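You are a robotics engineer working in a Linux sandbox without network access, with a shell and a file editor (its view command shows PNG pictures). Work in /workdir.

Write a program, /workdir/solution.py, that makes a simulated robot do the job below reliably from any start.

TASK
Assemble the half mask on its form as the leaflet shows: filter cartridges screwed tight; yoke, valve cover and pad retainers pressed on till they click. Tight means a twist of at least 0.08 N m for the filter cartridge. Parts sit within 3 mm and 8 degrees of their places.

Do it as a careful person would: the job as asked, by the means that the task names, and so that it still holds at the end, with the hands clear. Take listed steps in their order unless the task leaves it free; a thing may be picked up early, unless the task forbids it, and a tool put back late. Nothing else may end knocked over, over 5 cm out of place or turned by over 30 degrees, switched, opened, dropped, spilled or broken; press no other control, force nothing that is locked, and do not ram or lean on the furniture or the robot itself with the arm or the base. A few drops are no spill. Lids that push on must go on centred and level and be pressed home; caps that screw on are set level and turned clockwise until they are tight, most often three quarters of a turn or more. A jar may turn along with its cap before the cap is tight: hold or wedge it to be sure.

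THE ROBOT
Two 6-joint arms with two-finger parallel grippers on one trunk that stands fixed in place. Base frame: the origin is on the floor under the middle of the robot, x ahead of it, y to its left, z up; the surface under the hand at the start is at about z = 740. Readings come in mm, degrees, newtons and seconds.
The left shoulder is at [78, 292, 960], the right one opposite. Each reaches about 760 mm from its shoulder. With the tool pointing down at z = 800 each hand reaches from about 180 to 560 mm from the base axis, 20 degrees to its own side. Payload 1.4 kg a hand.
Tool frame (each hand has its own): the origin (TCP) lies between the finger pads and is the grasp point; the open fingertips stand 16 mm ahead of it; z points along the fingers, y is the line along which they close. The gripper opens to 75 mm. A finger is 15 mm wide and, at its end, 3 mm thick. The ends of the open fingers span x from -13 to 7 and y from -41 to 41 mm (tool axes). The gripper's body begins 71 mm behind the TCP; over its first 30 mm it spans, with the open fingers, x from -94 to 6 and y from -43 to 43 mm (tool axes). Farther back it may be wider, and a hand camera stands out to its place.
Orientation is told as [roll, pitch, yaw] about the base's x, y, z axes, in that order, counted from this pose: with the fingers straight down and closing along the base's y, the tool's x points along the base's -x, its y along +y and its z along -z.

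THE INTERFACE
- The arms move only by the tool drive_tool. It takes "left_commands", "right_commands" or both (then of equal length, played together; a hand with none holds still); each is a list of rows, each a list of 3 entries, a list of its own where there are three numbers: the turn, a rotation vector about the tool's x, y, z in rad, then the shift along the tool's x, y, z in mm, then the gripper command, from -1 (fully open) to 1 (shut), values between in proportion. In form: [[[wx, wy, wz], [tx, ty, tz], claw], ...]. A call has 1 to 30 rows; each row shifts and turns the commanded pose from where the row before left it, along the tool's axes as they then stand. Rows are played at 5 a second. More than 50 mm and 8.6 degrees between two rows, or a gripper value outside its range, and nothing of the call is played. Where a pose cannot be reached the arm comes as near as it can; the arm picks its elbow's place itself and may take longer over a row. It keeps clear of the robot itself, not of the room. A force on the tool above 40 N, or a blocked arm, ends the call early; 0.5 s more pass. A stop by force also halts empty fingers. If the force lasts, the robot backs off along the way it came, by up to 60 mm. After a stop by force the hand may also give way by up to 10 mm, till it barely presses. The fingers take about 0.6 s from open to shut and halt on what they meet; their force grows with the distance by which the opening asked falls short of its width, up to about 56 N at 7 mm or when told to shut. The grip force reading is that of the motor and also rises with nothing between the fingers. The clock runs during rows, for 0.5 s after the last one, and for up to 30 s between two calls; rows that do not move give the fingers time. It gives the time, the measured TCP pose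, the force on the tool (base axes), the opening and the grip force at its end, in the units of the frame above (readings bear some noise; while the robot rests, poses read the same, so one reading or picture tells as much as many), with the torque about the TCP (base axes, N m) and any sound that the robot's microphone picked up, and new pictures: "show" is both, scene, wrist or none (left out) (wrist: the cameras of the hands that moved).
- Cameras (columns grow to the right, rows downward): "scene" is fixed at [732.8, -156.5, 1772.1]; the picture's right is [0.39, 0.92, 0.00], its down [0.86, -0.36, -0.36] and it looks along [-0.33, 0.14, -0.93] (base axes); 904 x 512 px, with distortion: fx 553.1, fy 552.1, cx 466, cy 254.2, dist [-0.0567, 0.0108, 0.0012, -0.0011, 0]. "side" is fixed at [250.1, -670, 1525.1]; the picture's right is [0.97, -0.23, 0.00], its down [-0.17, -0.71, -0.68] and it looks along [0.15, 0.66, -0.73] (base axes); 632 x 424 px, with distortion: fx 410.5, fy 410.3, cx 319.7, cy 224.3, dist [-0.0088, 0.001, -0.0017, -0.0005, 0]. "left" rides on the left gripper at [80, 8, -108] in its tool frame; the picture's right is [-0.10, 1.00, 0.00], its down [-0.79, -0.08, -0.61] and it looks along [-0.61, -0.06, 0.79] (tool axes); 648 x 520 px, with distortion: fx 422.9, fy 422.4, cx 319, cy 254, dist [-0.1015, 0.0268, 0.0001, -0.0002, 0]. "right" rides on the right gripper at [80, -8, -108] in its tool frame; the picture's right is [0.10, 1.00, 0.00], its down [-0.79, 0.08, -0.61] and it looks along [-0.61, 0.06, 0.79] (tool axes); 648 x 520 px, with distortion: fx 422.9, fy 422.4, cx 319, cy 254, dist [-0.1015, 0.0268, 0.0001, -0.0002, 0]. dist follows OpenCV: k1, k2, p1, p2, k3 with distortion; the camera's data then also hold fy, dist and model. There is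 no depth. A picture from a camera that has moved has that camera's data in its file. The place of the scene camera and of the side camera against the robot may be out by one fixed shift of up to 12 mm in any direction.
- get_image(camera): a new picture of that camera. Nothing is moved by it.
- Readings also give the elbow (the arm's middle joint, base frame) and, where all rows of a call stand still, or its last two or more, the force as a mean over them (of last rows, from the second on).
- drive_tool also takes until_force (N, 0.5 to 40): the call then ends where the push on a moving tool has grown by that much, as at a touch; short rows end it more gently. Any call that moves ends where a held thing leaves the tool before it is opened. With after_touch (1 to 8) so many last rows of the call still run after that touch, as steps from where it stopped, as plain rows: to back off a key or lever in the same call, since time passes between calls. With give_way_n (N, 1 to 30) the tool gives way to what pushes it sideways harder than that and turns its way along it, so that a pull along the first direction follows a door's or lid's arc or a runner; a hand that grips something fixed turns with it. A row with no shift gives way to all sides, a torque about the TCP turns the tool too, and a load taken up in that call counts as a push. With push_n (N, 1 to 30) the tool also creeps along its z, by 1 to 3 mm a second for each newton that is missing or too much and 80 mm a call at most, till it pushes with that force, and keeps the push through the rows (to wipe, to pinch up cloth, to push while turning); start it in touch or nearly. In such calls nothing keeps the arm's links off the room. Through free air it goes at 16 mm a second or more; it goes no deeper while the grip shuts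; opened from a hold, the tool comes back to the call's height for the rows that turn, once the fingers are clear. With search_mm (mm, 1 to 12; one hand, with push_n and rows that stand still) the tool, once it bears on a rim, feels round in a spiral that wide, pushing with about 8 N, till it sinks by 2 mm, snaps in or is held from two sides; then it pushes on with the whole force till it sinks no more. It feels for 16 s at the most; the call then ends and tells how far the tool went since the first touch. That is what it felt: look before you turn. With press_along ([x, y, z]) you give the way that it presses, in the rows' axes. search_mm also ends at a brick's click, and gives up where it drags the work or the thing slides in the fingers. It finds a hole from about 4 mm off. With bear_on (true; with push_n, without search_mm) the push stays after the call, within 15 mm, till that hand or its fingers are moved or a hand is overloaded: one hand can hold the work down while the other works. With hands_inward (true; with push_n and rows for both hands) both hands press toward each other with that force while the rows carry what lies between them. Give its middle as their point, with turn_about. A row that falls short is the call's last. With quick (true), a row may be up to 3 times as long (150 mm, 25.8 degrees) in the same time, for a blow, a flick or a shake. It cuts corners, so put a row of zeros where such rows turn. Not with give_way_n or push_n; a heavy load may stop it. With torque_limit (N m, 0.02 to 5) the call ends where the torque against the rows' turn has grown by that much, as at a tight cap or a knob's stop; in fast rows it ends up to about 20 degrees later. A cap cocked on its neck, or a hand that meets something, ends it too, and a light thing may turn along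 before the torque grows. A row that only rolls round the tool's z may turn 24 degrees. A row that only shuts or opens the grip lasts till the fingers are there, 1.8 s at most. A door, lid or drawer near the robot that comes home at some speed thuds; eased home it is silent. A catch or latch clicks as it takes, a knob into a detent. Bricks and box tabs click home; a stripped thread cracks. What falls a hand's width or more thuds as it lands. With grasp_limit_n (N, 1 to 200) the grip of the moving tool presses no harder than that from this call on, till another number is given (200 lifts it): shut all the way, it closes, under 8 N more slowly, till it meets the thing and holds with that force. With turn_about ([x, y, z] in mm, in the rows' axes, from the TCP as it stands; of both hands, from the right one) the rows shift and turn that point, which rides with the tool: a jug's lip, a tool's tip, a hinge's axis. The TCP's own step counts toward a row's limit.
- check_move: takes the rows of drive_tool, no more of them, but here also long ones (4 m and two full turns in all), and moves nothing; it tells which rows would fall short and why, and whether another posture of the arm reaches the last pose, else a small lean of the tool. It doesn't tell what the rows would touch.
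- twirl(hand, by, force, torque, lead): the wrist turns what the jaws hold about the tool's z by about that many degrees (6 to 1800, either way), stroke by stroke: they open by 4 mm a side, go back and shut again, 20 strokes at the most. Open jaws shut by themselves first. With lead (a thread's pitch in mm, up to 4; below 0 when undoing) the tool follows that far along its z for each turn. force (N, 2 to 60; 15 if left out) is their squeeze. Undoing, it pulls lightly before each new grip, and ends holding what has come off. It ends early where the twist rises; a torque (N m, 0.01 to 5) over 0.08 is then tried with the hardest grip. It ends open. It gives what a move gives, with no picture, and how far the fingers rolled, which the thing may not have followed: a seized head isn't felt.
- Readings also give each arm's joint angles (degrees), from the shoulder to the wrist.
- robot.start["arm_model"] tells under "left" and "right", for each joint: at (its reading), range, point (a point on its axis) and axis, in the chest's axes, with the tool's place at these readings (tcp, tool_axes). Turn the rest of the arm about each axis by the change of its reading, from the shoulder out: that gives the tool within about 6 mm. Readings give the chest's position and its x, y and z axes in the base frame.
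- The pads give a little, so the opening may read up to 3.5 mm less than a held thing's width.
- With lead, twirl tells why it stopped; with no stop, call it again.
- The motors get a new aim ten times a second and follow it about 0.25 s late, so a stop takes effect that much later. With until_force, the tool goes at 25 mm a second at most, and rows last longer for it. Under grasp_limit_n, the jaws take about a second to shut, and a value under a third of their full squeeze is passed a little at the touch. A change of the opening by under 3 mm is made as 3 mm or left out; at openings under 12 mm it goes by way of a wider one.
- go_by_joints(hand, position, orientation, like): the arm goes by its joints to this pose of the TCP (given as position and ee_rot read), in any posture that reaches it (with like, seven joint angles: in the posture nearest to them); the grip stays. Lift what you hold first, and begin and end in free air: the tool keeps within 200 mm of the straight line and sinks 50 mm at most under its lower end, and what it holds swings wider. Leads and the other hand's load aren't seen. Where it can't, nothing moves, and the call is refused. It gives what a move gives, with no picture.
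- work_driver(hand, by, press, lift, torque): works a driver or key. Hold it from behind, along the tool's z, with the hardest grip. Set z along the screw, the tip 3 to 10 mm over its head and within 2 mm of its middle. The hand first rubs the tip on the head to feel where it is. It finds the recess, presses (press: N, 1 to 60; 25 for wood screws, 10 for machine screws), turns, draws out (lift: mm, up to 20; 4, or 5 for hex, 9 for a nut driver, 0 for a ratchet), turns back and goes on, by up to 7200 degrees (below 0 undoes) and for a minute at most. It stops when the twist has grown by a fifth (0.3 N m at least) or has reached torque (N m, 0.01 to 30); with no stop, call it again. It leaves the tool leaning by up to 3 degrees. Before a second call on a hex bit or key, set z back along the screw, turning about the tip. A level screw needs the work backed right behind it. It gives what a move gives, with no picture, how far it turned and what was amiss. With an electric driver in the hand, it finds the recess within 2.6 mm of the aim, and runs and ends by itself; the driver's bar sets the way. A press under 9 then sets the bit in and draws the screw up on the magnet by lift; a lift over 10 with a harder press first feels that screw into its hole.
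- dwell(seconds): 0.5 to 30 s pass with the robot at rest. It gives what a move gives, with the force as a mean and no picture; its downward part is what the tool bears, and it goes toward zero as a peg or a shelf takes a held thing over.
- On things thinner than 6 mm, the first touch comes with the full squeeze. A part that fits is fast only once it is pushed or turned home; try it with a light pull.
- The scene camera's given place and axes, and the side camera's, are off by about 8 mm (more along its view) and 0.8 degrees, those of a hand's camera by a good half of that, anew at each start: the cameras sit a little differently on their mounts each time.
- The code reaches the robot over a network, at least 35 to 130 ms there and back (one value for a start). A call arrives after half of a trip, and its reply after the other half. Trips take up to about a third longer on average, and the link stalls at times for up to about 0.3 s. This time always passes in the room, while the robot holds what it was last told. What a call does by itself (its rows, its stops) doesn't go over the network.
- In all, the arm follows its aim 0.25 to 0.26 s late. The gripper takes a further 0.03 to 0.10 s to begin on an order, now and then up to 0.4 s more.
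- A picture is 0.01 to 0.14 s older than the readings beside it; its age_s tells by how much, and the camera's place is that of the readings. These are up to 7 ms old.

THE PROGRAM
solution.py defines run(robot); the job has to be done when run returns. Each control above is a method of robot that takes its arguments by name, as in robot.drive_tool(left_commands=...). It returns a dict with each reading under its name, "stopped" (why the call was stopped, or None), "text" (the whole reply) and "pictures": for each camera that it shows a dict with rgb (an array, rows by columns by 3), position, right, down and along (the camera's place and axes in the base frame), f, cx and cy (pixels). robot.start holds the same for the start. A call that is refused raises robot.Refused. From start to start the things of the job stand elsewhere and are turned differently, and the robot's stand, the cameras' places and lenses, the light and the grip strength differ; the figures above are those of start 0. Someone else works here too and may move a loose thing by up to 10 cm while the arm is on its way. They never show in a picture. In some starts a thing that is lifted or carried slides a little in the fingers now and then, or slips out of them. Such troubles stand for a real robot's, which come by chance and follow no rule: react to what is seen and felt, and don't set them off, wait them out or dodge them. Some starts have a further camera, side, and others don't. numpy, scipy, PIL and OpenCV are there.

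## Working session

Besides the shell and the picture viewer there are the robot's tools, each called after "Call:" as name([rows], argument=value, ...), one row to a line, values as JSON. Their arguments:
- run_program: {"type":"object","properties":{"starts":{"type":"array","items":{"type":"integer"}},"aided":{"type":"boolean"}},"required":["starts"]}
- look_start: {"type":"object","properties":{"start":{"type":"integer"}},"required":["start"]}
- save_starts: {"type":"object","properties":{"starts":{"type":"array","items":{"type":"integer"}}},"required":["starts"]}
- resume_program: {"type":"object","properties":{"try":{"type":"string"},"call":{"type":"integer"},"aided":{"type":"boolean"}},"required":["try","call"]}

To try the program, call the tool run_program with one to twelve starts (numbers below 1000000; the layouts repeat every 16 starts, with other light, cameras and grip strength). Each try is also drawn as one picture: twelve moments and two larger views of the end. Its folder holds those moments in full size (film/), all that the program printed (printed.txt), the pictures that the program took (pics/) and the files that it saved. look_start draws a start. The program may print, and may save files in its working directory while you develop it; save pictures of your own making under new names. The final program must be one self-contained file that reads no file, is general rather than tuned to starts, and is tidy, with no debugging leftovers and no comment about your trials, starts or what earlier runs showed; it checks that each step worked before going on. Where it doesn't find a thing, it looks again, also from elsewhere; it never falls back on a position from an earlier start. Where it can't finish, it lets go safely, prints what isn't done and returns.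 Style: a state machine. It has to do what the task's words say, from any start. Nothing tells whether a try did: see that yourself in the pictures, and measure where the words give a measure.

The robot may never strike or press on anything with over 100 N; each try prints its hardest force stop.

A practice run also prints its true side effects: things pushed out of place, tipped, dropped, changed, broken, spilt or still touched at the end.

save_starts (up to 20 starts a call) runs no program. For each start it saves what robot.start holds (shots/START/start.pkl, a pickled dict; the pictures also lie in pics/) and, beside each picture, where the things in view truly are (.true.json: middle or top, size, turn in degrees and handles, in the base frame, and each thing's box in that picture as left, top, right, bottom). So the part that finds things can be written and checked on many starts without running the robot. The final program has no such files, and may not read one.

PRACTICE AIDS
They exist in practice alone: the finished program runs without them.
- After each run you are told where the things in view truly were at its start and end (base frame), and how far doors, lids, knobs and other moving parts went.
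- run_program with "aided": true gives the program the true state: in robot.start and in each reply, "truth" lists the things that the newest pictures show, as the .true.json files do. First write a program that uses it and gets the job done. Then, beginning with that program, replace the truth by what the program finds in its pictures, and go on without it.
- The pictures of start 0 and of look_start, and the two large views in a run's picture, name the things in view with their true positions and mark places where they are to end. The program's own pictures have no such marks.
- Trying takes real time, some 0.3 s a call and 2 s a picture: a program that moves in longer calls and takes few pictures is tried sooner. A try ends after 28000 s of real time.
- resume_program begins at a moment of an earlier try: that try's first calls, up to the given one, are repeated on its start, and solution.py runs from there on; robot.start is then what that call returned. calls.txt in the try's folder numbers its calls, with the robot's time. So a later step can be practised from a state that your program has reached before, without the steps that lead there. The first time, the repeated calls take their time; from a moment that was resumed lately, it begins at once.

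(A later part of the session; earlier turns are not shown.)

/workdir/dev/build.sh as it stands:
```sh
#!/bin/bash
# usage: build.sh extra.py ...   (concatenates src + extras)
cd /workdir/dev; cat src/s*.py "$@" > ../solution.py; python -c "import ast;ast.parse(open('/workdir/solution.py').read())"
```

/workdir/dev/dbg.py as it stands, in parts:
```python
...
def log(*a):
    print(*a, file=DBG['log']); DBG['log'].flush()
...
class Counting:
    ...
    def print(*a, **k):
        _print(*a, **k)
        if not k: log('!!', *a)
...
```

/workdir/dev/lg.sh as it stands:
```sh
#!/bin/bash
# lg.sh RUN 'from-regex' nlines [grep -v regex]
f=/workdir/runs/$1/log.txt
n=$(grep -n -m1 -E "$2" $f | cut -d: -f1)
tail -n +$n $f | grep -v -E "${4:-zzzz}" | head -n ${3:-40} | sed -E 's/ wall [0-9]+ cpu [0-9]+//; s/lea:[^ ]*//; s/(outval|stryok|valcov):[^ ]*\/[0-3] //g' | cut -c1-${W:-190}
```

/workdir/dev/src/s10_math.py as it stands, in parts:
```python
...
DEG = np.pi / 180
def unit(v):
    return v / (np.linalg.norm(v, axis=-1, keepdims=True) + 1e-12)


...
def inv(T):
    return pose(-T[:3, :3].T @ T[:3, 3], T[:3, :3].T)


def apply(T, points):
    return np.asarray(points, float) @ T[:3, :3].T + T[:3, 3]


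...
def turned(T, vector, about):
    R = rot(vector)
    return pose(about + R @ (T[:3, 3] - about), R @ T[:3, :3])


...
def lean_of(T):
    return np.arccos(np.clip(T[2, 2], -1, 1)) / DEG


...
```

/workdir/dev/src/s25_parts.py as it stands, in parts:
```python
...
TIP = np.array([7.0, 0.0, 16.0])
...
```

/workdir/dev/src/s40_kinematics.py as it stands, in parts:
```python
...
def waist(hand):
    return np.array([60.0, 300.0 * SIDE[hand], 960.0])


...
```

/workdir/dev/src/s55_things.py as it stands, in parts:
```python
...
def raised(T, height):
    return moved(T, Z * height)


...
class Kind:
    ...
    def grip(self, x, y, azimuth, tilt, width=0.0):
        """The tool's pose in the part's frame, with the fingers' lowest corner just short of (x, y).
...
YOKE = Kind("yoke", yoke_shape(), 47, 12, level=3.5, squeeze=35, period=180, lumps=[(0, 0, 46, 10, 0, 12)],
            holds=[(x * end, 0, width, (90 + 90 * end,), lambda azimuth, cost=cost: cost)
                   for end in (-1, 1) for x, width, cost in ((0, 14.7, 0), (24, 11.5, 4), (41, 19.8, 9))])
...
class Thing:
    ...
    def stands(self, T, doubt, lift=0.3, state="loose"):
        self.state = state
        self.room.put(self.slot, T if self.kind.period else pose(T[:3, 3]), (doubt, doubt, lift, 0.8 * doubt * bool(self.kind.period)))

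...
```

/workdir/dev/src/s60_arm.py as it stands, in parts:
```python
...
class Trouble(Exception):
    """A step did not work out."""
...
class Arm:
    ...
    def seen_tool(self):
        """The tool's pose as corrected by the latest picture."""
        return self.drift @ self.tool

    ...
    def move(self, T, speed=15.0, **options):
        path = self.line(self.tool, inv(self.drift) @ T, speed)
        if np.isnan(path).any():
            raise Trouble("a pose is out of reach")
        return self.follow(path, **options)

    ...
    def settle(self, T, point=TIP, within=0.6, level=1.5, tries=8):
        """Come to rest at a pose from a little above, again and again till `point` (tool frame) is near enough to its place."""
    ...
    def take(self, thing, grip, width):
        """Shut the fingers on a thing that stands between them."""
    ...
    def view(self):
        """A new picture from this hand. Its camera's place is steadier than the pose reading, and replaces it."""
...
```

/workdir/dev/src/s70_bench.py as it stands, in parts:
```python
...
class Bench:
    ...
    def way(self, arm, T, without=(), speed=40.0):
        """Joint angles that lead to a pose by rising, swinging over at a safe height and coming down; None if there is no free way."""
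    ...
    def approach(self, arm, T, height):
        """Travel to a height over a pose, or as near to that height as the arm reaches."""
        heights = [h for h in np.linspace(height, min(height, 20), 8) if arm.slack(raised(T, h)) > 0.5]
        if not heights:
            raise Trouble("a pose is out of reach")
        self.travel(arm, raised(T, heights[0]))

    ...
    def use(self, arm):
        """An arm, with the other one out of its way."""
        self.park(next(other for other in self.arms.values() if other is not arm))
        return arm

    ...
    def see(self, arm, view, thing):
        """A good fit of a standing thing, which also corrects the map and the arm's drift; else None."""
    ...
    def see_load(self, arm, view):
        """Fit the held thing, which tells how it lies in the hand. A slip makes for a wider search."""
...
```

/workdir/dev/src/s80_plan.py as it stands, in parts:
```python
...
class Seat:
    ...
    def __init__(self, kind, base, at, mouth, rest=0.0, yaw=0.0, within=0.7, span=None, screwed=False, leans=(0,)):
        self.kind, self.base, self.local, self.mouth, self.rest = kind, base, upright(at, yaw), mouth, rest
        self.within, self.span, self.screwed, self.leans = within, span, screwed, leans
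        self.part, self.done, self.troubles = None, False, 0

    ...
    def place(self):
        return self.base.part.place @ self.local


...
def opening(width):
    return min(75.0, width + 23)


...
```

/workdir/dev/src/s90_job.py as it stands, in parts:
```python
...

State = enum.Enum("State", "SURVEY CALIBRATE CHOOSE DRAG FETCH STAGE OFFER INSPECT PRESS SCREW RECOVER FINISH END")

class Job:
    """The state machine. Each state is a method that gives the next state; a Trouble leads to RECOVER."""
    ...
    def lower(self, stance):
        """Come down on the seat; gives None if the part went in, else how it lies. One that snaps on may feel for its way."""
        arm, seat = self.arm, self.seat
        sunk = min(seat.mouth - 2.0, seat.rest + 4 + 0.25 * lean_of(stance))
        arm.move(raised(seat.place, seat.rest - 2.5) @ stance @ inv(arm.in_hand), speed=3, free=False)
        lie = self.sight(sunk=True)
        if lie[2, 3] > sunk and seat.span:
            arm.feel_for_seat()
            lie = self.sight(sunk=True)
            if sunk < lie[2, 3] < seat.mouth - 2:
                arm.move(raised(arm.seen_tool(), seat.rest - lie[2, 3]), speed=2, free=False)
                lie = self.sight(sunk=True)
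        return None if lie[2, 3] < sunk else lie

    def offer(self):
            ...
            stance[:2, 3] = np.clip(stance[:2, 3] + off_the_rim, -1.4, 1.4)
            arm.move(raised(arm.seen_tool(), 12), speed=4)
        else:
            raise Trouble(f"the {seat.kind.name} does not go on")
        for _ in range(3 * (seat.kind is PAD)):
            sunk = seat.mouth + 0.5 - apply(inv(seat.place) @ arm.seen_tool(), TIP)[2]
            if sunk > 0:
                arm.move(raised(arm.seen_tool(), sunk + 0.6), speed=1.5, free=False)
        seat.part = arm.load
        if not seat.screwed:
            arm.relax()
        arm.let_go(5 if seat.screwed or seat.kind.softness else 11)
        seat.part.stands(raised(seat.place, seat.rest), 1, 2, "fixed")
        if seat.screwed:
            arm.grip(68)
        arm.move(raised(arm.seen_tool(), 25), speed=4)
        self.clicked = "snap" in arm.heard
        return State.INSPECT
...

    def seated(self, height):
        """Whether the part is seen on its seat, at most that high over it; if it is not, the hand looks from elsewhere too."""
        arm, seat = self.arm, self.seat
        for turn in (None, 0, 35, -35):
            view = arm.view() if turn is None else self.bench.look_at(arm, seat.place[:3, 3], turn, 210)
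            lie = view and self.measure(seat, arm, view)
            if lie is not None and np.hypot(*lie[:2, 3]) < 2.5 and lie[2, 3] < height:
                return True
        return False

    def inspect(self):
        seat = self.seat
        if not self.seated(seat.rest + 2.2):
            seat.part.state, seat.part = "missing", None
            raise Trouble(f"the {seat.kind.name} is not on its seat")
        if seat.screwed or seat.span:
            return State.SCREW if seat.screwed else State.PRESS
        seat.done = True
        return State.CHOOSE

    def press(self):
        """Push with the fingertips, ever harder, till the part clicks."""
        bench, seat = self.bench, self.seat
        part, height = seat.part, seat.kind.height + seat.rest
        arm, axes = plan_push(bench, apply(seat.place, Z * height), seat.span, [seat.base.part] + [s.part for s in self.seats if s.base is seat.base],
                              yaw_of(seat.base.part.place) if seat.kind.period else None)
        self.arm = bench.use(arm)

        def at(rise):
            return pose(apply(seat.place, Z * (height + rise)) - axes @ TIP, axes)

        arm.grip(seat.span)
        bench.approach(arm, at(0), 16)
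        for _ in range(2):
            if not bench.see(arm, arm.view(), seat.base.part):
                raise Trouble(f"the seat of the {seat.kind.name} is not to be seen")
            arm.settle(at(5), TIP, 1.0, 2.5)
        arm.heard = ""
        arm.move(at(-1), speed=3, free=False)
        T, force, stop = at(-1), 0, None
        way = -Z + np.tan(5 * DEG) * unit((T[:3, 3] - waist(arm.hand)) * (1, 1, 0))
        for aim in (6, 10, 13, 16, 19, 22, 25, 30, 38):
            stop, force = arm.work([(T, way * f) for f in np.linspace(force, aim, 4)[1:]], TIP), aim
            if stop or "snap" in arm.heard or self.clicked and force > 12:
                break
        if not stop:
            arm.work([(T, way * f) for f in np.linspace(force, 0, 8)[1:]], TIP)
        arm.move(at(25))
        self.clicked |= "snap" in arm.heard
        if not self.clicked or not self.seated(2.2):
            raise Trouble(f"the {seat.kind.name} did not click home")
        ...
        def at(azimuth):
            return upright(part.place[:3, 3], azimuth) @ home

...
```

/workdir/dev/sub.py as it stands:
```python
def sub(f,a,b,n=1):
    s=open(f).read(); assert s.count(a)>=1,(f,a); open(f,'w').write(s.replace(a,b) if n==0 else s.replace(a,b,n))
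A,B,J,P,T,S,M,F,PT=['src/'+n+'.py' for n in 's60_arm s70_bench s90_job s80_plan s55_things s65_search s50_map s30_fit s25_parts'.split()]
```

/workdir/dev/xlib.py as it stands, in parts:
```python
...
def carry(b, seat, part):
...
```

View /tmp/v.png

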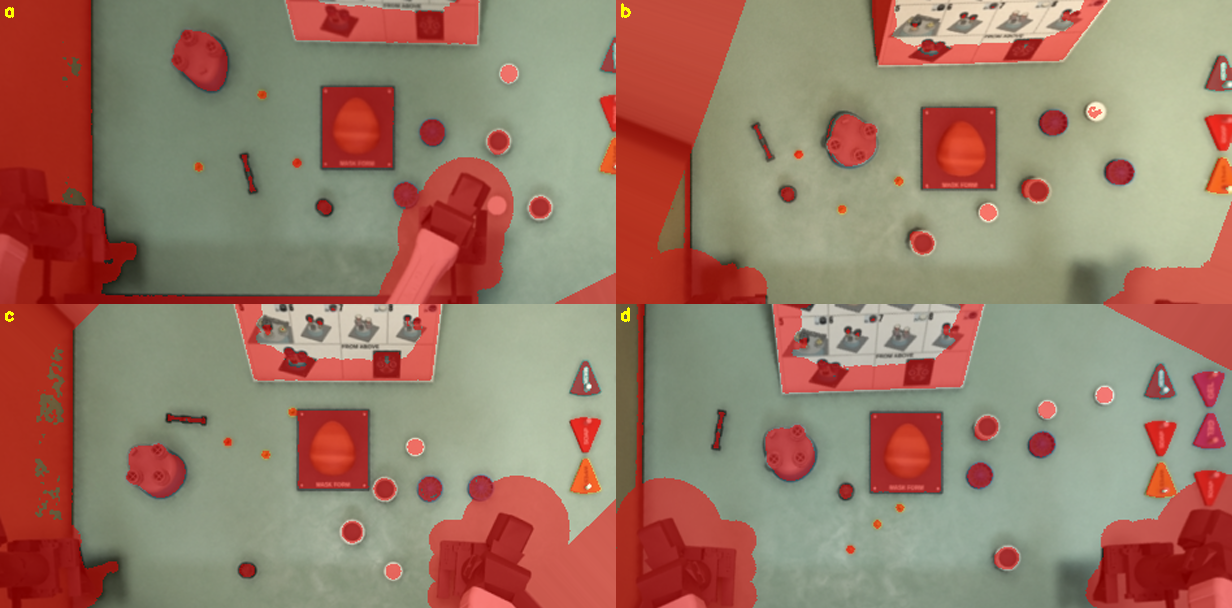

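```bash
cd /workdir/dev; python - <<'E'
from sub import *
sub(J,"OFFER INSPECT PRESS","OFFER INSPECT RETAKE PRESS")
sub(J,"arm.move(raised(seat.place, seat.rest - 2.5) @ stance","arm.move(raised(seat.place, seat.rest - 2.5 + 0.018 * lean_of(stance) ** 2) @ stance")
sub(J,'''Come down on the seat; gives None if the part went in, else how it lies. One that snaps on may feel for its way."""''','''Come down on the seat, less far if the part leans; gives None if it went in, else how it lies.
        One that snaps on may feel for its way."""''')
sub(J,'''    def seated(self, height):
        """Whether the part is seen on its seat, at most that high over it; if it is not, the hand looks from elsewhere too."""
        arm, seat = self.arm, self.seat
''','''    def seated(self, height, aside=2.5):
        """Whether the part is seen on its seat, at most that far over and beside it; if it is not, the hand looks from elsewhere too."""
        arm, seat = self.arm, self.seat
''')
sub(J,"np.hypot(*lie[:2, 3]) < 2.5 and","np.hypot(*lie[:2, 3]) < aside and")
sub(J,"""        if not self.seated(seat.rest + 2.2):
            seat.part.state, seat.part = "missing", None
            raise Trouble(f"the {seat.kind.name} is not on its seat")
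""","""        if not (self.seated(6.5, 3.5) if seat.kind is YOKE and seat.troubles % 2 == 0 else self.seated(seat.rest + 2.2)):
            return State.RETAKE
""")
sub(J,'''    def press(self):''','''    def retake(self):
        """Grip a part that lies askew on its seat as it was held before, and lift it off. If the fingers meet none, it is gone."""
        bench, seat = self.bench, self.seat
        (arm, grip, width), part, seat.part = seat.hold, seat.part, None
        print(f"The {seat.kind.name} is not on its seat.")
        seat.troubles += 1
        self.arm, part.state = bench.use(arm), "missing"
        arm.grip(opening(width))
        bench.approach(arm, seat.place @ grip, 45)
        bench.see(arm, arm.view(), seat.base.part)
        part.stands(raised(seat.place, seat.rest + 2.5), 2, 2, "missing")
        arm.settle(part.place @ grip, within=1.2, level=2.0, tries=3)
        arm.take(part, grip, width)
        if seat.screwed:
            arm.move(turned(arm.seen_tool(), Z * 25 * DEG, part.place[:3, 3]), speed=10, free=False)
        arm.move(raised(arm.seen_tool(), 25), speed=4)
        return State.OFFER if bench.see_load(arm, arm.view()) else State.RECOVER

    def press(self):''')
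sub(J,"""        seat.part = arm.load
""","""        seat.part, seat.hold = arm.load, (arm, stance @ inv(arm.in_hand), seat.kind.widths[self.carry.grip])
""")
sub(P,"self.part, self.done, self.troubles = None, False, 0","self.part, self.hold, self.done, self.troubles = None, None, False, 0")
sub(J,"""        arm.grip(seat.span)
        bench.approach(arm, at(0), 16)
""","""        hover = 5 + 1.8 * max(apply(inv(seat.place), part.place[:3, 3])[2] - seat.rest - 0.7, 0)
        arm.grip(seat.span)
        bench.approach(arm, at(0), hover + 11)
""")
sub(J,"arm.settle(at(5), TIP, 1.0, 2.5)","arm.settle(at(hover), TIP, 1.0, 2.5)")
E
./lg.sh 049_start104 'PRESS yoke' 40 'settle|see facep' | sed -E 's/\|.*//' | awk '/CHOOSE outlet/{exit} {print}' | cut -c1-120; ./lg.sh 049_start104 'FETCH yoke' 30 'zzz' | sed -E 's/\|.*//' | grep -B6 'arm was stopped' | cut -c1-150; echo "RESUME='/workdir/runs/049_start105/state_147.pkl'
STOP_AFTER = lambda job: job.seats[1].done or sum(s.troubles for s in job.seats) > 3" > cfg2.py; ./build.sh dbg.py cfg2.py
```

```text
== c189 t350 PRESS yoke right 
      work 3 [ 0.5  0.2 -6. ] F [-4.2, -1.6, 7.1] T [-0.03, -0.06, -0.01] az 12 None
      work 3 [  0.8   0.4 -10. ] F [0.4, -0.6, 10.6] T [-0.01, -0.02, -0.02] az 13 None
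      work 3 [  1.    0.5 -13. ] F [-3.3, -0.3, 11.7] T [-0.04, -0.1, -0.02] az 13 None
      work 3 [  1.2   0.6 -16. ] F [-0.7, 0.7, 14.6] T [-0.03, -0.04, 0.02] az 13 None
      work 3 [  1.5   0.8 -19. ] F [-3.4, -1.0, 16.9] T [-0.01, -0.09, 0.03] az 13 None
  t=381 c209 STOPPED stopped in row 5 (right hand): the arm was blocked (hand on something outside); the commanded pose 
  t=381 c209 reply {'stopped in row 5 (right hand)': 'the arm was blocked (hand on something outside); the commanded pos
      work 3 [  1.7   0.9 -22. ] F [-0.2, 0.3, -0.1] T [0.04, -0.07, -0.05] az 12 stopped in row 5 (right hand): the arm
!! PRESS: the yoke did not click home
== c210 t383 RECOVER yoke right 
      grip [33.1] moved [ 1.7 -0.5  3.2]
== c212 t388 SURVEY yoke right 
  things form fix 555,-22 
== c214 t394 CHOOSE yoke right 
== c214 t394 INSPECT yoke right 
    v040 see yoke OK s 0.84 n 311 sur 1.9 at [596.3 -23.3 800.5] 91.1 drift [ 0.4  0.3 -0.3]
   measure yoke [-0.23  0.44  1.81]
== c215 t394 PRESS yoke right 
      work 3 [ 0.5  0.2 -6. ] F [2.1, 0.5, 7.5] T [-0.04, 0.06, 0.02] az 13 None
      work 3 [  0.8   0.4 -10. ] F [2.2, 1.1, 12.2] T [-0.03, -0.03, 0.01] az 12 None
      work 3 [  1.    0.5 -13. ] F [-1.7, -1.3, 12.5] T [0.02, -0.03, 0.04] az 13 None
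      work 3 [  1.2   0.6 -16. ] F [-3.9, -1.6, 14.1] T [0.02, -0.07, 0.03] az 12 None
      work 3 [  1.5   0.8 -19. ] F [-8.1, -4.2, 17.4] T [-0.03, -0.17, 0.0] az 13 None
  t=421 c230 STOPPED stopped in row 5 (right hand): the arm was blocked (hand on something outside); the commanded pose 
  t=421 c230 reply {'heard': 'snap', 'stopped in row 5 (right hand)': 'the arm was blocked (hand on something outside); 
      work 3 [  1.7   0.9 -22. ] F [-0.7, -0.2, 0.1] T [0.05, -0.08, -0.01] az 12 stopped in row 5 (right hand): the arm
    v043 see yoke OK s 0.84 n 264 sur 0.8 at [597.2 -22.8 800.3] 90.8 drift [0.1 0.3 0.6]
   measure yoke [ 0.03 -0.03  0.07]
      settle 1 [-0.3 -0.6  1.2]
    v024 see yoke OK s 0.77 n 268 sur 1.3 at [287.4  96.4 740.5] 38.7 drift [-0.1 -1.2 -1.6]
      settle 3 [0.3 0.1 1. ]
    v025 see yoke OK s 0.75 n 267 sur 1.0 at [287.4  96.4 740.5] 38.7 drift [ 0.1 -1.6 -1.4]
      grip [0] moved [1.  0.4 0.1]
  t=276 c133 reply {'right hand out of reach, approached as far as the arm can': "row 6 (row 6: the arm would meet the robot's body; short by 3.0 mm a
!! FETCH: the arm was stopped: right hand out of reach, approached as far as the arm can
```

Call:
resume_program(try="049_start105", call=147, aided=true)

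```text
start 105: the program ran to its end; ended at 291 s after 20 calls; force stops 0; side effects: none; picture: runs/050_start105/film.png
truly, at the start (base frame, mm): mask facepiece middle [576.0, 127.0, 773.0], turned -68.0 degrees; inlet valve middle [415.0, 144.0, 748.0], turned -125.0 degrees; inlet valve middle [480.0, 15.0, 748.0], turned -25.0 degrees; outlet valve middle [540.0, 243.0, 748.0], turned -43.0 degrees; dust pad middle [637.0, -425.0, 745.0], turned -122.0 degrees; dust pad middle [410.0, -184.0, 745.0], turned -63.0 degrees; valve cover middle [451.0, 266.0, 752.0], turned 53.0 degrees; strap yoke middle [569.0, 324.0, 746.0], turned 25.0 degrees; filter cartridge middle [345.0, -31.0, 758.0], turned 30.0 degrees; pad retainer middle [612.0, -331.0, 747.0], turned -14.0 degrees; filter cartridge middle [461.0, -284.0, 758.0], turned 167.0 degrees; pad retainer middle [501.0, -478.0, 747.0], turned 121.0 degrees; yellow wedge middle [493.0, -709.0, 753.0], turned 180.0 degrees
truly, at the end (base frame, mm): mask facepiece middle [554.0, -121.0, 783.0], turned -90.0 degrees; inlet valve middle [415.0, 144.0, 748.0], turned -125.0 degrees; inlet valve middle [480.0, 15.0, 748.0], turned -25.0 degrees; outlet valve middle [540.0, 243.0, 748.0], turned -43.0 degrees; dust pad middle [637.0, -425.0, 745.0], turned -122.0 degrees; dust pad middle [410.0, -184.0, 745.0], turned -63.0 degrees; valve cover middle [451.0, 266.0, 752.0], turned 53.0 degrees; strap yoke middle [595.0, -121.0, 808.0], turned -89.0 degrees; filter cartridge middle [345.0, -31.0, 758.0], turned 30.0 degrees; pad retainer middle [612.0, -331.0, 747.0], turned -14.0 degrees; filter cartridge middle [461.0, -284.0, 758.0], turned 167.0 degrees; pad retainer middle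 [501.0, -478.0, 747.0], turned 121.0 degrees; leaflet middle [841.0, -143.0, 873.0], turned -89.0 degrees
```

```bash
cd /workdir/runs; python - <<'E'
import re,glob
for f in sorted(glob.glob('04[6789]_*/log.txt')):
    out=[];st=None;snap=False
    for l in open(f):
        if l.startswith('=='): w=l.split(); st=w[7]; kind=w[8]; snap=False; done=False
        if st=='PRESS':
            if 'reply' in l and 'snap' in l: snap=True
            m=re.search(r'work 3 \[(.*?)\] F \[(.*?)\]',l)
            if m and not done and (snap or 'stopped' in l):
                out.append('%s %d%s%s'%(kind[:3],-float(m[1].split()[2]),'B' if 'stopped' in l else '','' if snap else '!')); done=True
    print(f[:12].strip('/l'),' '.join(out),end=' | ')
E
grep -m2 -h 'STOPPED.*blocked' 049_start104/log.txt | cut -c1-400
```

```text
046_start0 yok 16 val 16 ret 16 ret 19 | 046_start2 yok 25 val 10 ret 25 ret 22 | 046_start3 yok 16 val 16 ret 22 | 046_start5 yok 13 val 19 ret 19 ret 19 | 046_start6 yok 13 val 16 ret 19 ret 16 | 046_start7 yok 19 val 16 ret 19 | 047_start1  | 047_start14 yok 16 val 19 ret 19 ret 19 | 047_start15 yok 19 | 047_start3 yok 16 val 16 ret 22 ret 22 | 047_start4  | 047_start8 yok 22B val 13 ret 19 ret 22 | 048_start1 yok 19 val 13 ret 19 ret 16 | 048_start10 yok 16 val 13 ret 16 ret 19 | 048_start11  | 048_start12 yok 22 val 16 ret 19 ret 19 | 048_start13 yok 22 val 22 ret 22 ret 19 | 048_start15 yok 19 val 13 ret 16 ret 19 | 048_start4 yok 16 val 22 ret 19 | 048_start9 yok 19 val 16 | 049_start100 yok 19 val 22 ret 19 ret 22 | 049_start101 yok 19 val 10 ret 25 ret 22 | 049_start102 yok 16 val 13 ret 22 ret 19 | 049_start103 yok 19 val 22 ret 19 ret 19 | 049_start104 yok 22B! yok 22B val 13 ret 19 ret 22 | 049_start105  | 049_start106  | 049_start107 yok 16 val 19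 ret 19 ret 19 |   t=381 c209 STOPPED stopped in row 5 (right hand): the arm was blocked (hand on something outside); the commanded pose is now the measured one
  t=421 c230 STOPPED stopped in row 5 (right hand): the arm was blocked (hand on something outside); the commanded pose is now the measured one
```

```bash
cd /workdir/dev; python - <<'E'
from sub import *
sub(J,'''        """Push with the fingertips, ever harder, till the part clicks."""''','''        """Push with the fingertips, ever harder, till the part clicks. The arm bears its hardest push only briefly: that is for later tries."""''')
sub(J,"""        way = -Z + np.tan(5 * DEG) * unit((T[:3, 3] - waist(arm.hand)) * (1, 1, 0))
        for aim in (6, 10, 13, 16, 19, 22, 25, 30, 38):
""","""        slant, aims = (9, (6, 11, 15, 18, 34)) if seat.pressed else (5, (6, 10, 13, 16, 19, 22, 25, 30))
        way, seat.pressed = -Z + np.tan(slant * DEG) * unit((T[:3, 3] - waist(arm.hand)) * (1, 1, 0)), True
        for aim in aims:
""")
sub(P,"self.part, self.hold, self.done, self.troubles = None, None, False, 0","self.part, self.hold, self.pressed, self.done, self.troubles = None, None, False, False, 0")
E
cat > cfg3.py <<'E'
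STOP_AFTER = lambda job: sum(s.troubles for s in job.seats) > 18
_insp = Job.inspect
def insp_(self):
    s = self.seat
    r = _insp(self)
    if not getattr(s, 'forced', 0) and self.seats.index(s) not in (4, 7, 9):
        s.forced, s.done, s.pressed = 1, False, True; return State.RETAKE
    return r
Job.inspect = insp_
E
./build.sh dbg.py cfg3.py
```

```text
(no output)
```

Call:
run_program(starts=[104,106], aided=true)

```text
start 104: the program ran to its end; ended at 1734 s after 995 calls; force stops 0; side effects: none; picture: runs/051_start104/film.png
truly, at the start (base frame, mm): mask facepiece middle [717.0, 336.0, 773.0], turned 65.0 degrees; inlet valve middle [597.0, 337.0, 748.0], turned 170.0 degrees; inlet valve middle [557.0, -199.0, 748.0], turned -86.0 degrees; outlet valve middle [520.0, 314.0, 748.0], turned 155.0 degrees; dust pad middle [486.0, -162.0, 745.0], turned -86.0 degrees; dust pad middle [337.0, -211.0, 745.0], turned 47.0 degrees; valve cover middle [532.0, 428.0, 752.0], turned -58.0 degrees; strap yoke middle [228.0, 97.0, 746.0], turned -140.0 degrees; filter cartridge middle [392.0, -98.0, 758.0], turned -154.0 degrees; pad retainer middle [418.0, -362.0, 747.0], turned 50.0 degrees; filter cartridge middle [375.0, -3.0, 758.0], turned -35.0 degrees; pad retainer middle [716.0, -327.0, 747.0], turned -121.0 degrees; yellow wedge middle [493.0, -609.0, 753.0], turned 180.0 degrees; red wedge middle [590.0, -609.0, 753.0], turned 0.0 degrees; red wedge middle [475.0, -722.0, 753.0], turned -3.0 degrees
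truly, at the end (base frame, mm): mask facepiece middle [554.0, -21.0, 783.0], turned -91.0 degrees; inlet valve middle [557.0, 19.0, 820.0], turned 137.0 degrees; inlet valve middle [556.0, -60.0, 820.0], turned -68.0 degrees; outlet valve middle [515.0, -20.0, 820.0], turned 119.0 degrees; dust pad middle [527.0, -19.0, 841.0], turned 150.0 degrees; dust pad middle [556.0, 19.0, 844.0], turned 73.0 degrees; valve cover middle [514.0, -20.0, 821.0], turned -112.0 degrees; strap yoke middle [595.0, -21.0, 808.0], turned -93.0 degrees; filter cartridge middle [556.0, -61.0, 826.0], turned 1.0 degrees; pad retainer middle [418.0, -362.0, 747.0], turned 50.0 degrees; filter cartridge middle [557.0, 19.0, 826.0], turned 106.0 degrees; pad retainer middle [716.0, -327.0, 747.0], turned -121.0 degrees; yellow wedge middle [493.0, -609.0, 753.0], turned 180.0 degrees
The facepiece is not on its seat.
The yoke is not on its seat.
The outlet valve is not on its seat.
The inlet valve is not on its seat.
The valve cover is not on its seat.
The cartridge is not on its seat.
The dust pad is not on its seat.
RETAKE: the fingers met the dust pad badly, at 0 mm
OFFER: the dust pad slipped out of the fingers
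FETCH: the dust pad is not where it was
FETCH: the dust pad is not where it was
DRAG: the dust pad is out of reach
DRAG: the dust pad is out of reach
DRAG: the dust pad is out of reach
Not done: the dust pad is not fitted.
Not done: the dust pad is not fitted.
Not done: the retainer is not fitted.
Not done: the retainer is not fitted.

start 106: the program ran to its end; ended at 1937 s after 1319 calls; force stops 0; side effects: none; picture: runs/051_start106/film.png
truly, at the start (base frame, mm): mask facepiece middle [548.0, 155.0, 773.0], turned 33.0 degrees; inlet valve middle [468.0, 276.0, 748.0], turned -82.0 degrees; inlet valve middle [350.0, -117.0, 748.0], turned 149.0 degrees; outlet valve middle [413.0, 226.0, 748.0], turned -16.0 degrees; dust pad middle [664.0, -327.0, 745.0], turned -9.0 degrees; dust pad middle [437.0, -296.0, 745.0], turned 98.0 degrees; valve cover middle [333.0, 145.0, 752.0], turned -115.0 degrees; strap yoke middle [623.0, 300.0, 746.0], turned -36.0 degrees; filter cartridge middle [438.0, -179.0, 758.0], turned -155.0 degrees; pad retainer middle [431.0, -397.0, 747.0], turned 144.0 degrees; filter cartridge middle [438.0, -76.0, 758.0], turned 24.0 degrees; pad retainer middle [451.0, -537.0, 747.0], turned 179.0 degrees; yellow wedge middle [493.0, -659.0, 753.0], turned 180.0 degrees; red wedge middle [475.0, -772.0, 753.0], turned -3.0 degrees; red wedge middle [590.0, -659.0, 753.0], turned 0.0 degrees
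truly, at the end (base frame, mm): mask facepiece middle [554.0, -70.0, 783.0], turned -91.0 degrees; inlet valve middle [556.0, -110.0, 820.0], turned -145.0 degrees; inlet valve middle [557.0, -31.0, 820.0], turned 151.0 degrees; outlet valve middle [515.0, -70.0, 820.0], turned -46.0 degrees; dust pad middle [555.0, -110.0, 844.0], turned 12.0 degrees; dust pad middle [557.0, -31.0, 844.0], turned 130.0 degrees; valve cover middle [514.0, -69.0, 821.0], turned -150.0 degrees; strap yoke middle [595.0, -71.0, 808.0], turned 90.0 degrees; filter cartridge middle [557.0, -30.0, 826.0], turned 15.0 degrees; pad retainer middle [556.0, -110.0, 845.0], turned -177.0 degrees; filter cartridge middle [556.0, -110.0, 826.0], turned -155.0 degrees; pad retainer middle [557.0, -30.0, 845.0], turned -120.0 degrees; yellow wedge middle [493.0, -659.0, 753.0], turned 180.0 degrees
FETCH: the fingers met the facepiece badly, at 36 mm
The facepiece is not on its seat.
The yoke is not on its seat.
OFFER: the yoke lies badly in the hand
The outlet valve is not on its seat.
The inlet valve is not on its seat.
The valve cover is not on its seat.
The cartridge is not on its seat.
The dust pad is not on its seat.
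The retainer is not on its seat.
The retainer is not on its seat.
```

```bash
cd /workdir/dev; ls; wc -l src/*; cat build.sh; cat cfg.py cfg2.py cfg3.py; cat dbg.py; cat lg.sh; cat sub.py
```

```text
P.json
aik.py
arg.txt
bak
base.py
build.sh
cal2.py
cal3.py
calib.py
cfg.py
cfg2.py
cfg3.py
d1.py
d2.py
d3.py
dbg.py
dbg_v1.py
dv.py
dv2.py
e1.py
e2.py
e3.py
e4.py
e5.py
hand.pkl
kin.py
lg.sh
mont.py
mot0.py
mot1.py
off.py
p1.py
pl.py
sag.pkl
shapes_dev.py
src
src_v1
st.py
sub.py
sv.py
t1.py
t10.py
t11.py
t12.py
t13.py
t14.py
t2.py
t20.py
t3.py
t4.py
t5.py
t6.py
t7.py
t8.py
t9.py
tr.py
vv.py
x0.py
x1.py
x10.py
x11.py
x12.py
x13.py
x14.py
x15.py
x16.py
x2.py
x3.py
x4.py
x5.py
x6.py
x7.py
x8.py
x9.py
xlib.py
    85 src/s10_math.py
   129 src/s20_shape.py
   159 src/s25_parts.py
   187 src/s30_fit.py
    54 src/s40_kinematics.py
    77 src/s50_map.py
   124 src/s55_things.py
   270 src/s60_arm.py
   164 src/s65_search.py
   281 src/s70_bench.py
   169 src/s80_plan.py
   389 src/s90_job.py
  2088 total
#!/bin/bash
# usage: build.sh extra.py ...   (concatenates src + extras)
cd /workdir/dev; cat src/s*.py "$@" > ../solution.py; python -c "import ast;ast.parse(open('/workdir/solution.py').read())"
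STOP_AFTER = lambda job: sum(s.troubles for s in job.seats) > 6
RESUME='/workdir/runs/049_start105/state_147.pkl'
STOP_AFTER = lambda job: job.seats[1].done or sum(s.troubles for s in job.seats) > 3
STOP_AFTER = lambda job: sum(s.troubles for s in job.seats) > 18
_insp = Job.inspect
def insp_(self):
    s = self.seat
    r = _insp(self)
    if not getattr(s, 'forced', 0) and self.seats.index(s) not in (4, 7, 9):
        s.forced, s.done, s.pressed = 1, False, True; return State.RETAKE
    return r
Job.inspect = insp_


# ---- debugging hooks (development only)
import pickle, time, io, traceback, os
np.set_printoptions(suppress=True, precision=2, linewidth=220)
DBG = dict(n=0, view=None, im=None, log=open('log.txt', 'w'), t0=time.time(), calls=0, t=0, truth=None, raw=None, step=0)
RESUME, STOP_AFTER = None, None
def log(*a):
    print(*a, file=DBG['log']); DBG['log'].flush()
def _flush():
    if DBG['im'] is not None: cv2.imwrite('v%03d.jpg' % (DBG['n'] - 1), DBG['im'][::-1, ::-1, ::-1], [1, 80])
    DBG['im'] = None
_view = Arm.view
def view_(self):
    _flush(); v = _view(self); raw = DBG['raw']
    v.n = DBG['n']; DBG['n'] += 1; DBG['view'] = v
    DBG['im'] = cv2.resize((255 * (v.rgb / 255).clip(0, 1) ** .7).astype(np.uint8), None, fx=2, fy=2, interpolation=cv2.INTER_CUBIC)
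    data = dict(raw['pictures'][self.hand]); rgb = data.pop('rgb')
    pickle.dump(dict(data=data, call=DBG['calls'], eye=self.eye, mount=self.mount, width=self.width, hand=self.hand, truth=raw.get('truth'), in_hand=self.in_hand, load=self.load and self.load.kind.name, tool=self.seen_tool(), gripped=self.gripped, room=(self.room.state.copy(), self.room.cover.astype(np.float32)),
                     things=[(t.kind.name, t.state) for t in DBG['job'].bench.things]), open('v%03d.pkl' % v.n, 'wb'))
    return v
Arm.view = view_
_fit = Fit.__init__
def fit_(self, picture, shape, *a, **k):
    _fit(self, picture, shape, *a, **k); DBG['fit'] = self
Fit.__init__ = fit_
def draw(f):
    if f.count and DBG['im'] is not None:
        for q, h in zip(f.outline.pixels, f.hits):
            cv2.circle(DBG['im'], tuple(np.rint((q * 2 + .5) * 4).astype(int)), 4, (0, 255, 0) if h > .5 else (255, 0, 0), -1, cv2.LINE_AA, 2)
def fs(r=None): f = r or DBG['fit']; draw(f); return 's %.2f n %d sur %.1f' % (f.score, f.count, getattr(f, 'surprise', 0))
_see = Bench.see
def see_(self, arm, view, thing, *a, **k):
    r = _see(self, arm, view, thing, *a, **k)
    log('    v%03d see' % view.n, thing.kind.name, 'OK' if r else 'FAIL', fs(), 'at', thing.place[:3, 3].round(1), '%.1f' % yaw_of(thing.place), 'drift', (arm.seen_tool()[:3, 3] - arm.tool[:3, 3]).round(1)); return r
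Bench.see = see_
_sl = Bench.see_load
def sl_(self, arm, view, *a, **k):
    old = arm.in_hand.copy(); r = _sl(self, arm, view, *a, **k)
    log('    v%03d load' % view.n, arm.load.kind.name, 'OK' if r else 'FAIL', fs(r), 'moved', (arm.in_hand[:3, 3] - old[:3, 3]).round(1), (rotvec(arm.in_hand @ inv(old)) / DEG).round(1), 'w %.1f' % arm.width); return r
Bench.see_load = sl_
_jump = Arm.jump
def jump_(self, T):
    try: _jump(self, T)
    finally:
        d = (self.seen_tool() - T)[:3, 3]; DBG.setdefault('jumps', open('jumps.txt', 'w') if 'jumps' not in DBG else None)
        print(DBG['calls'], self.hand, self.settled, *T[:3, 3].round(1), *d.round(2), *self.bias[3:].round(2), *self.q.round(2), self.load.kind.weight if self.load else -1, file=DBG['jumps'], flush=True)
        if np.abs(d).max() > 6: log('      jump miss', d.round(1), 'F', self.reading('force'))
Arm.jump = jump_
_settle = Arm.settle
def settle_(self, T, point=TIP, *a, **k):
    n = self.settled; r = _settle(self, T, point, *a, **k); log('      settle', self.settled - n, (apply(self.seen_tool(), point) - apply(T, point)).round(1)); return r
Arm.settle = settle_
def _moved(name):
    f = getattr(Arm, name)
    def g(self, *a, **k):
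        T = self.read; r = f(self, *a, **k); d = (self.read - T)[:3, 3]
        if np.abs(d).max() > .7: log('      ' + name, np.round(a, 1), 'moved', d.round(1))
        return r
    setattr(Arm, name, g)
_moved('grip'); _moved('relax')
_work = Arm.work
def work_(self, steps, *a, **k):
    r = _work(self, steps, *a, **k); log('      work', len(steps), np.round(steps[-1][1], 1), 'F', self.reading('force'), 'T', self.reading('wrist_torque'), 'az %.0f' % yaw_of(self.tool @ pose(turn=DOWN)), r); return r
Arm.work = work_
_sight = Job.sight
def sight_(self, **k):
    E = _sight(self, **k); log('   sight', E[:3, 3], (rotvec(E) / DEG).round(1)); return E
Job.sight = sight_
_measure = Job.measure
def measure_(self, seat, *a):
    E = _measure(self, seat, *a); log('   measure', seat.kind.name, None if E is None else E[:3, 3]); return E
Job.measure = measure_
def short(T=None, near=None):
    T = T or DBG['truth'] or []
    return ' '.join('%s:%d,%d,%d/%d/%d' % (''.join(w[:3] for w in t['name'].split()), *t['centre'], t['yaw'], t['tilt']) for t in T if t['centre'][2] > 768 or t['tilt'] > 3)
class Counting:
    def __init__(self, robot): self.r = robot; self.start = robot.start; self.Refused = robot.Refused
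    def __getattr__(self, name):
        f = getattr(self.r, name)
        def g(**k):
            try: r = f(**k)
            except self.Refused as e: log('  REFUSED', name, e); raise
            DBG['calls'] += 1; DBG['raw'] = r; DBG['t'] = r.get('t', DBG['t'])
            if r.get('pictures'): DBG['truth'] = r.get('truth')
            if r.get('stopped'): log('  t=%.0f c%d STOPPED' % (DBG['t'], DBG['calls']), r['stopped'])
            extra = {k: v for k, v in r.items() if k not in ('pictures', 'text', 'truth', 't', 'stopped', 'stops so far', 'taken') and not k.startswith(('left_', 'right_', 'chest', 'left joints', 'right joints'))}
            if extra and (r.get('stopped') or list(extra) != DBG.get('extra') or 'heard' in extra): log('  t=%.0f c%d reply' % (DBG['t'], DBG['calls']), extra)
            DBG['extra'] = list(extra)
            return r
        return g
def _ids(robot):
    ids = {'robot': robot}
    for n, v in globals().items():
        if isinstance(v, Kind) or isinstance(v, type) and n in ('Job', 'Bench', 'Arm', 'Map', 'Thing', 'Seat', 'Carry', 'State'): ids[n] = v
    ids.update({'State.' + s.name: s for s in State}); return ids
def save(job):
    names = {id(v): n for n, v in _ids(job.robot).items()}
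    class P(pickle.Pickler):
        def persistent_id(self, o): return 'none' if isinstance(o, Shape) else names.get(id(o))
    job.bench.arms['left'].readings.pop('pictures', None); job.bench.arms['left'].readings.pop('truth', None)
    P(open('state_%d.pkl' % DBG['calls'], 'wb')).dump((job, DBG['calls'], DBG['t']))
def restore(robot, path):
    ids = dict(_ids(robot), none=None)
    class U(pickle.Unpickler):
        def persistent_load(self, n): return ids[n]
    job, DBG['calls'], DBG['t'] = U(open(path, 'rb')).load()
    robot.start = dict(pickle.load(open('/workdir/shots/0/start.pkl', 'rb'))); fresh = Job(robot)
    for o, f in [(job, fresh), (job.bench, fresh.bench), *zip(job.seats, fresh.seats), *zip(job.bench.arms.values(), fresh.bench.arms.values()), *zip(job.bench.things, fresh.bench.things)]:
        for k, v in vars(f).items():
            if k not in vars(o) or isinstance(o, Seat) and k in ('local', 'mouth', 'rest', 'within', 'span', 'leans'): setattr(o, k, v)
    for a in job.bench.arms.values():
        if a.load: a.shapes = [a.load.kind.shape.squashed(a.in_hand[1, :3], share) for share in np.arange(1, 0.999 - a.load.kind.softness, -0.025)]
    return job
_print = print
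def run(robot):
    global print
    def print(*a, **k):
        _print(*a, **k)
        if not k: log('!!', *a)
    robot = Counting(robot)
    job = DBG['job'] = restore(robot, RESUME) if RESUME else Job(robot)
    while job.state is not State.END:
        save(job); seat = job.seat
        log('== c%d t%.0f wall %.0f cpu %.0f' % (DBG['calls'], DBG['t'], time.time() - DBG['t0'], time.process_time()), job.state.name, seat and seat.kind.name, job.arm and job.arm.hand, '|', short())
        state = job.state
        try: job.step()
        except Exception: log(traceback.format_exc()); _flush(); raise
        _flush()
        if state is State.CHOOSE and job.state is State.FETCH:
            c, k = job.carry, job.thing.kind; log('  plan', k.name, job.thing.place[:2, 3], '%.1f' % c.score, c.arm.hand, 'tilt', k.tilts[c.grip], 'w', k.widths[c.grip], 'spot', None if c.spot is None else c.spot[:2, 3])
        if state is State.SURVEY: log('  things', ' | '.join('%s %s %d,%d' % (t.kind.name[:6], t.state[:3], *t.place[:2, 3]) for t in job.bench.things), 'clutter', len(job.bench.clutter or []))
        if state is State.CALIBRATE: log('  offsets', job.bench.room.state[:19], [a.eye[:3, 3] for a in job.bench.arms.values()])
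        if STOP_AFTER and STOP_AFTER(job): break
    log('== end c%d t%.0f wall %.0f' % (DBG['calls'], DBG['t'], time.time() - DBG['t0']), 'done', sum(s.done for s in job.seats), 'troubles', [s.troubles for s in job.seats])
#!/bin/bash
# lg.sh RUN 'from-regex' nlines [grep -v regex]
f=/workdir/runs/$1/log.txt
n=$(grep -n -m1 -E "$2" $f | cut -d: -f1)
tail -n +$n $f | grep -v -E "${4:-zzzz}" | head -n ${3:-40} | sed -E 's/ wall [0-9]+ cpu [0-9]+//; s/lea:[^ ]*//; s/(outval|stryok|valcov):[^ ]*\/[0-3] //g' | cut -c1-${W:-190}
def sub(f,a,b,n=1):
    s=open(f).read(); assert s.count(a)>=1,(f,a); open(f,'w').write(s.replace(a,b) if n==0 else s.replace(a,b,n))
A,B,J,P,T,S,M,F,PT=['src/'+n+'.py' for n in 's60_arm s70_bench s90_job s80_plan s55_things s65_search s50_map s30_fit s25_parts'.split()]
```

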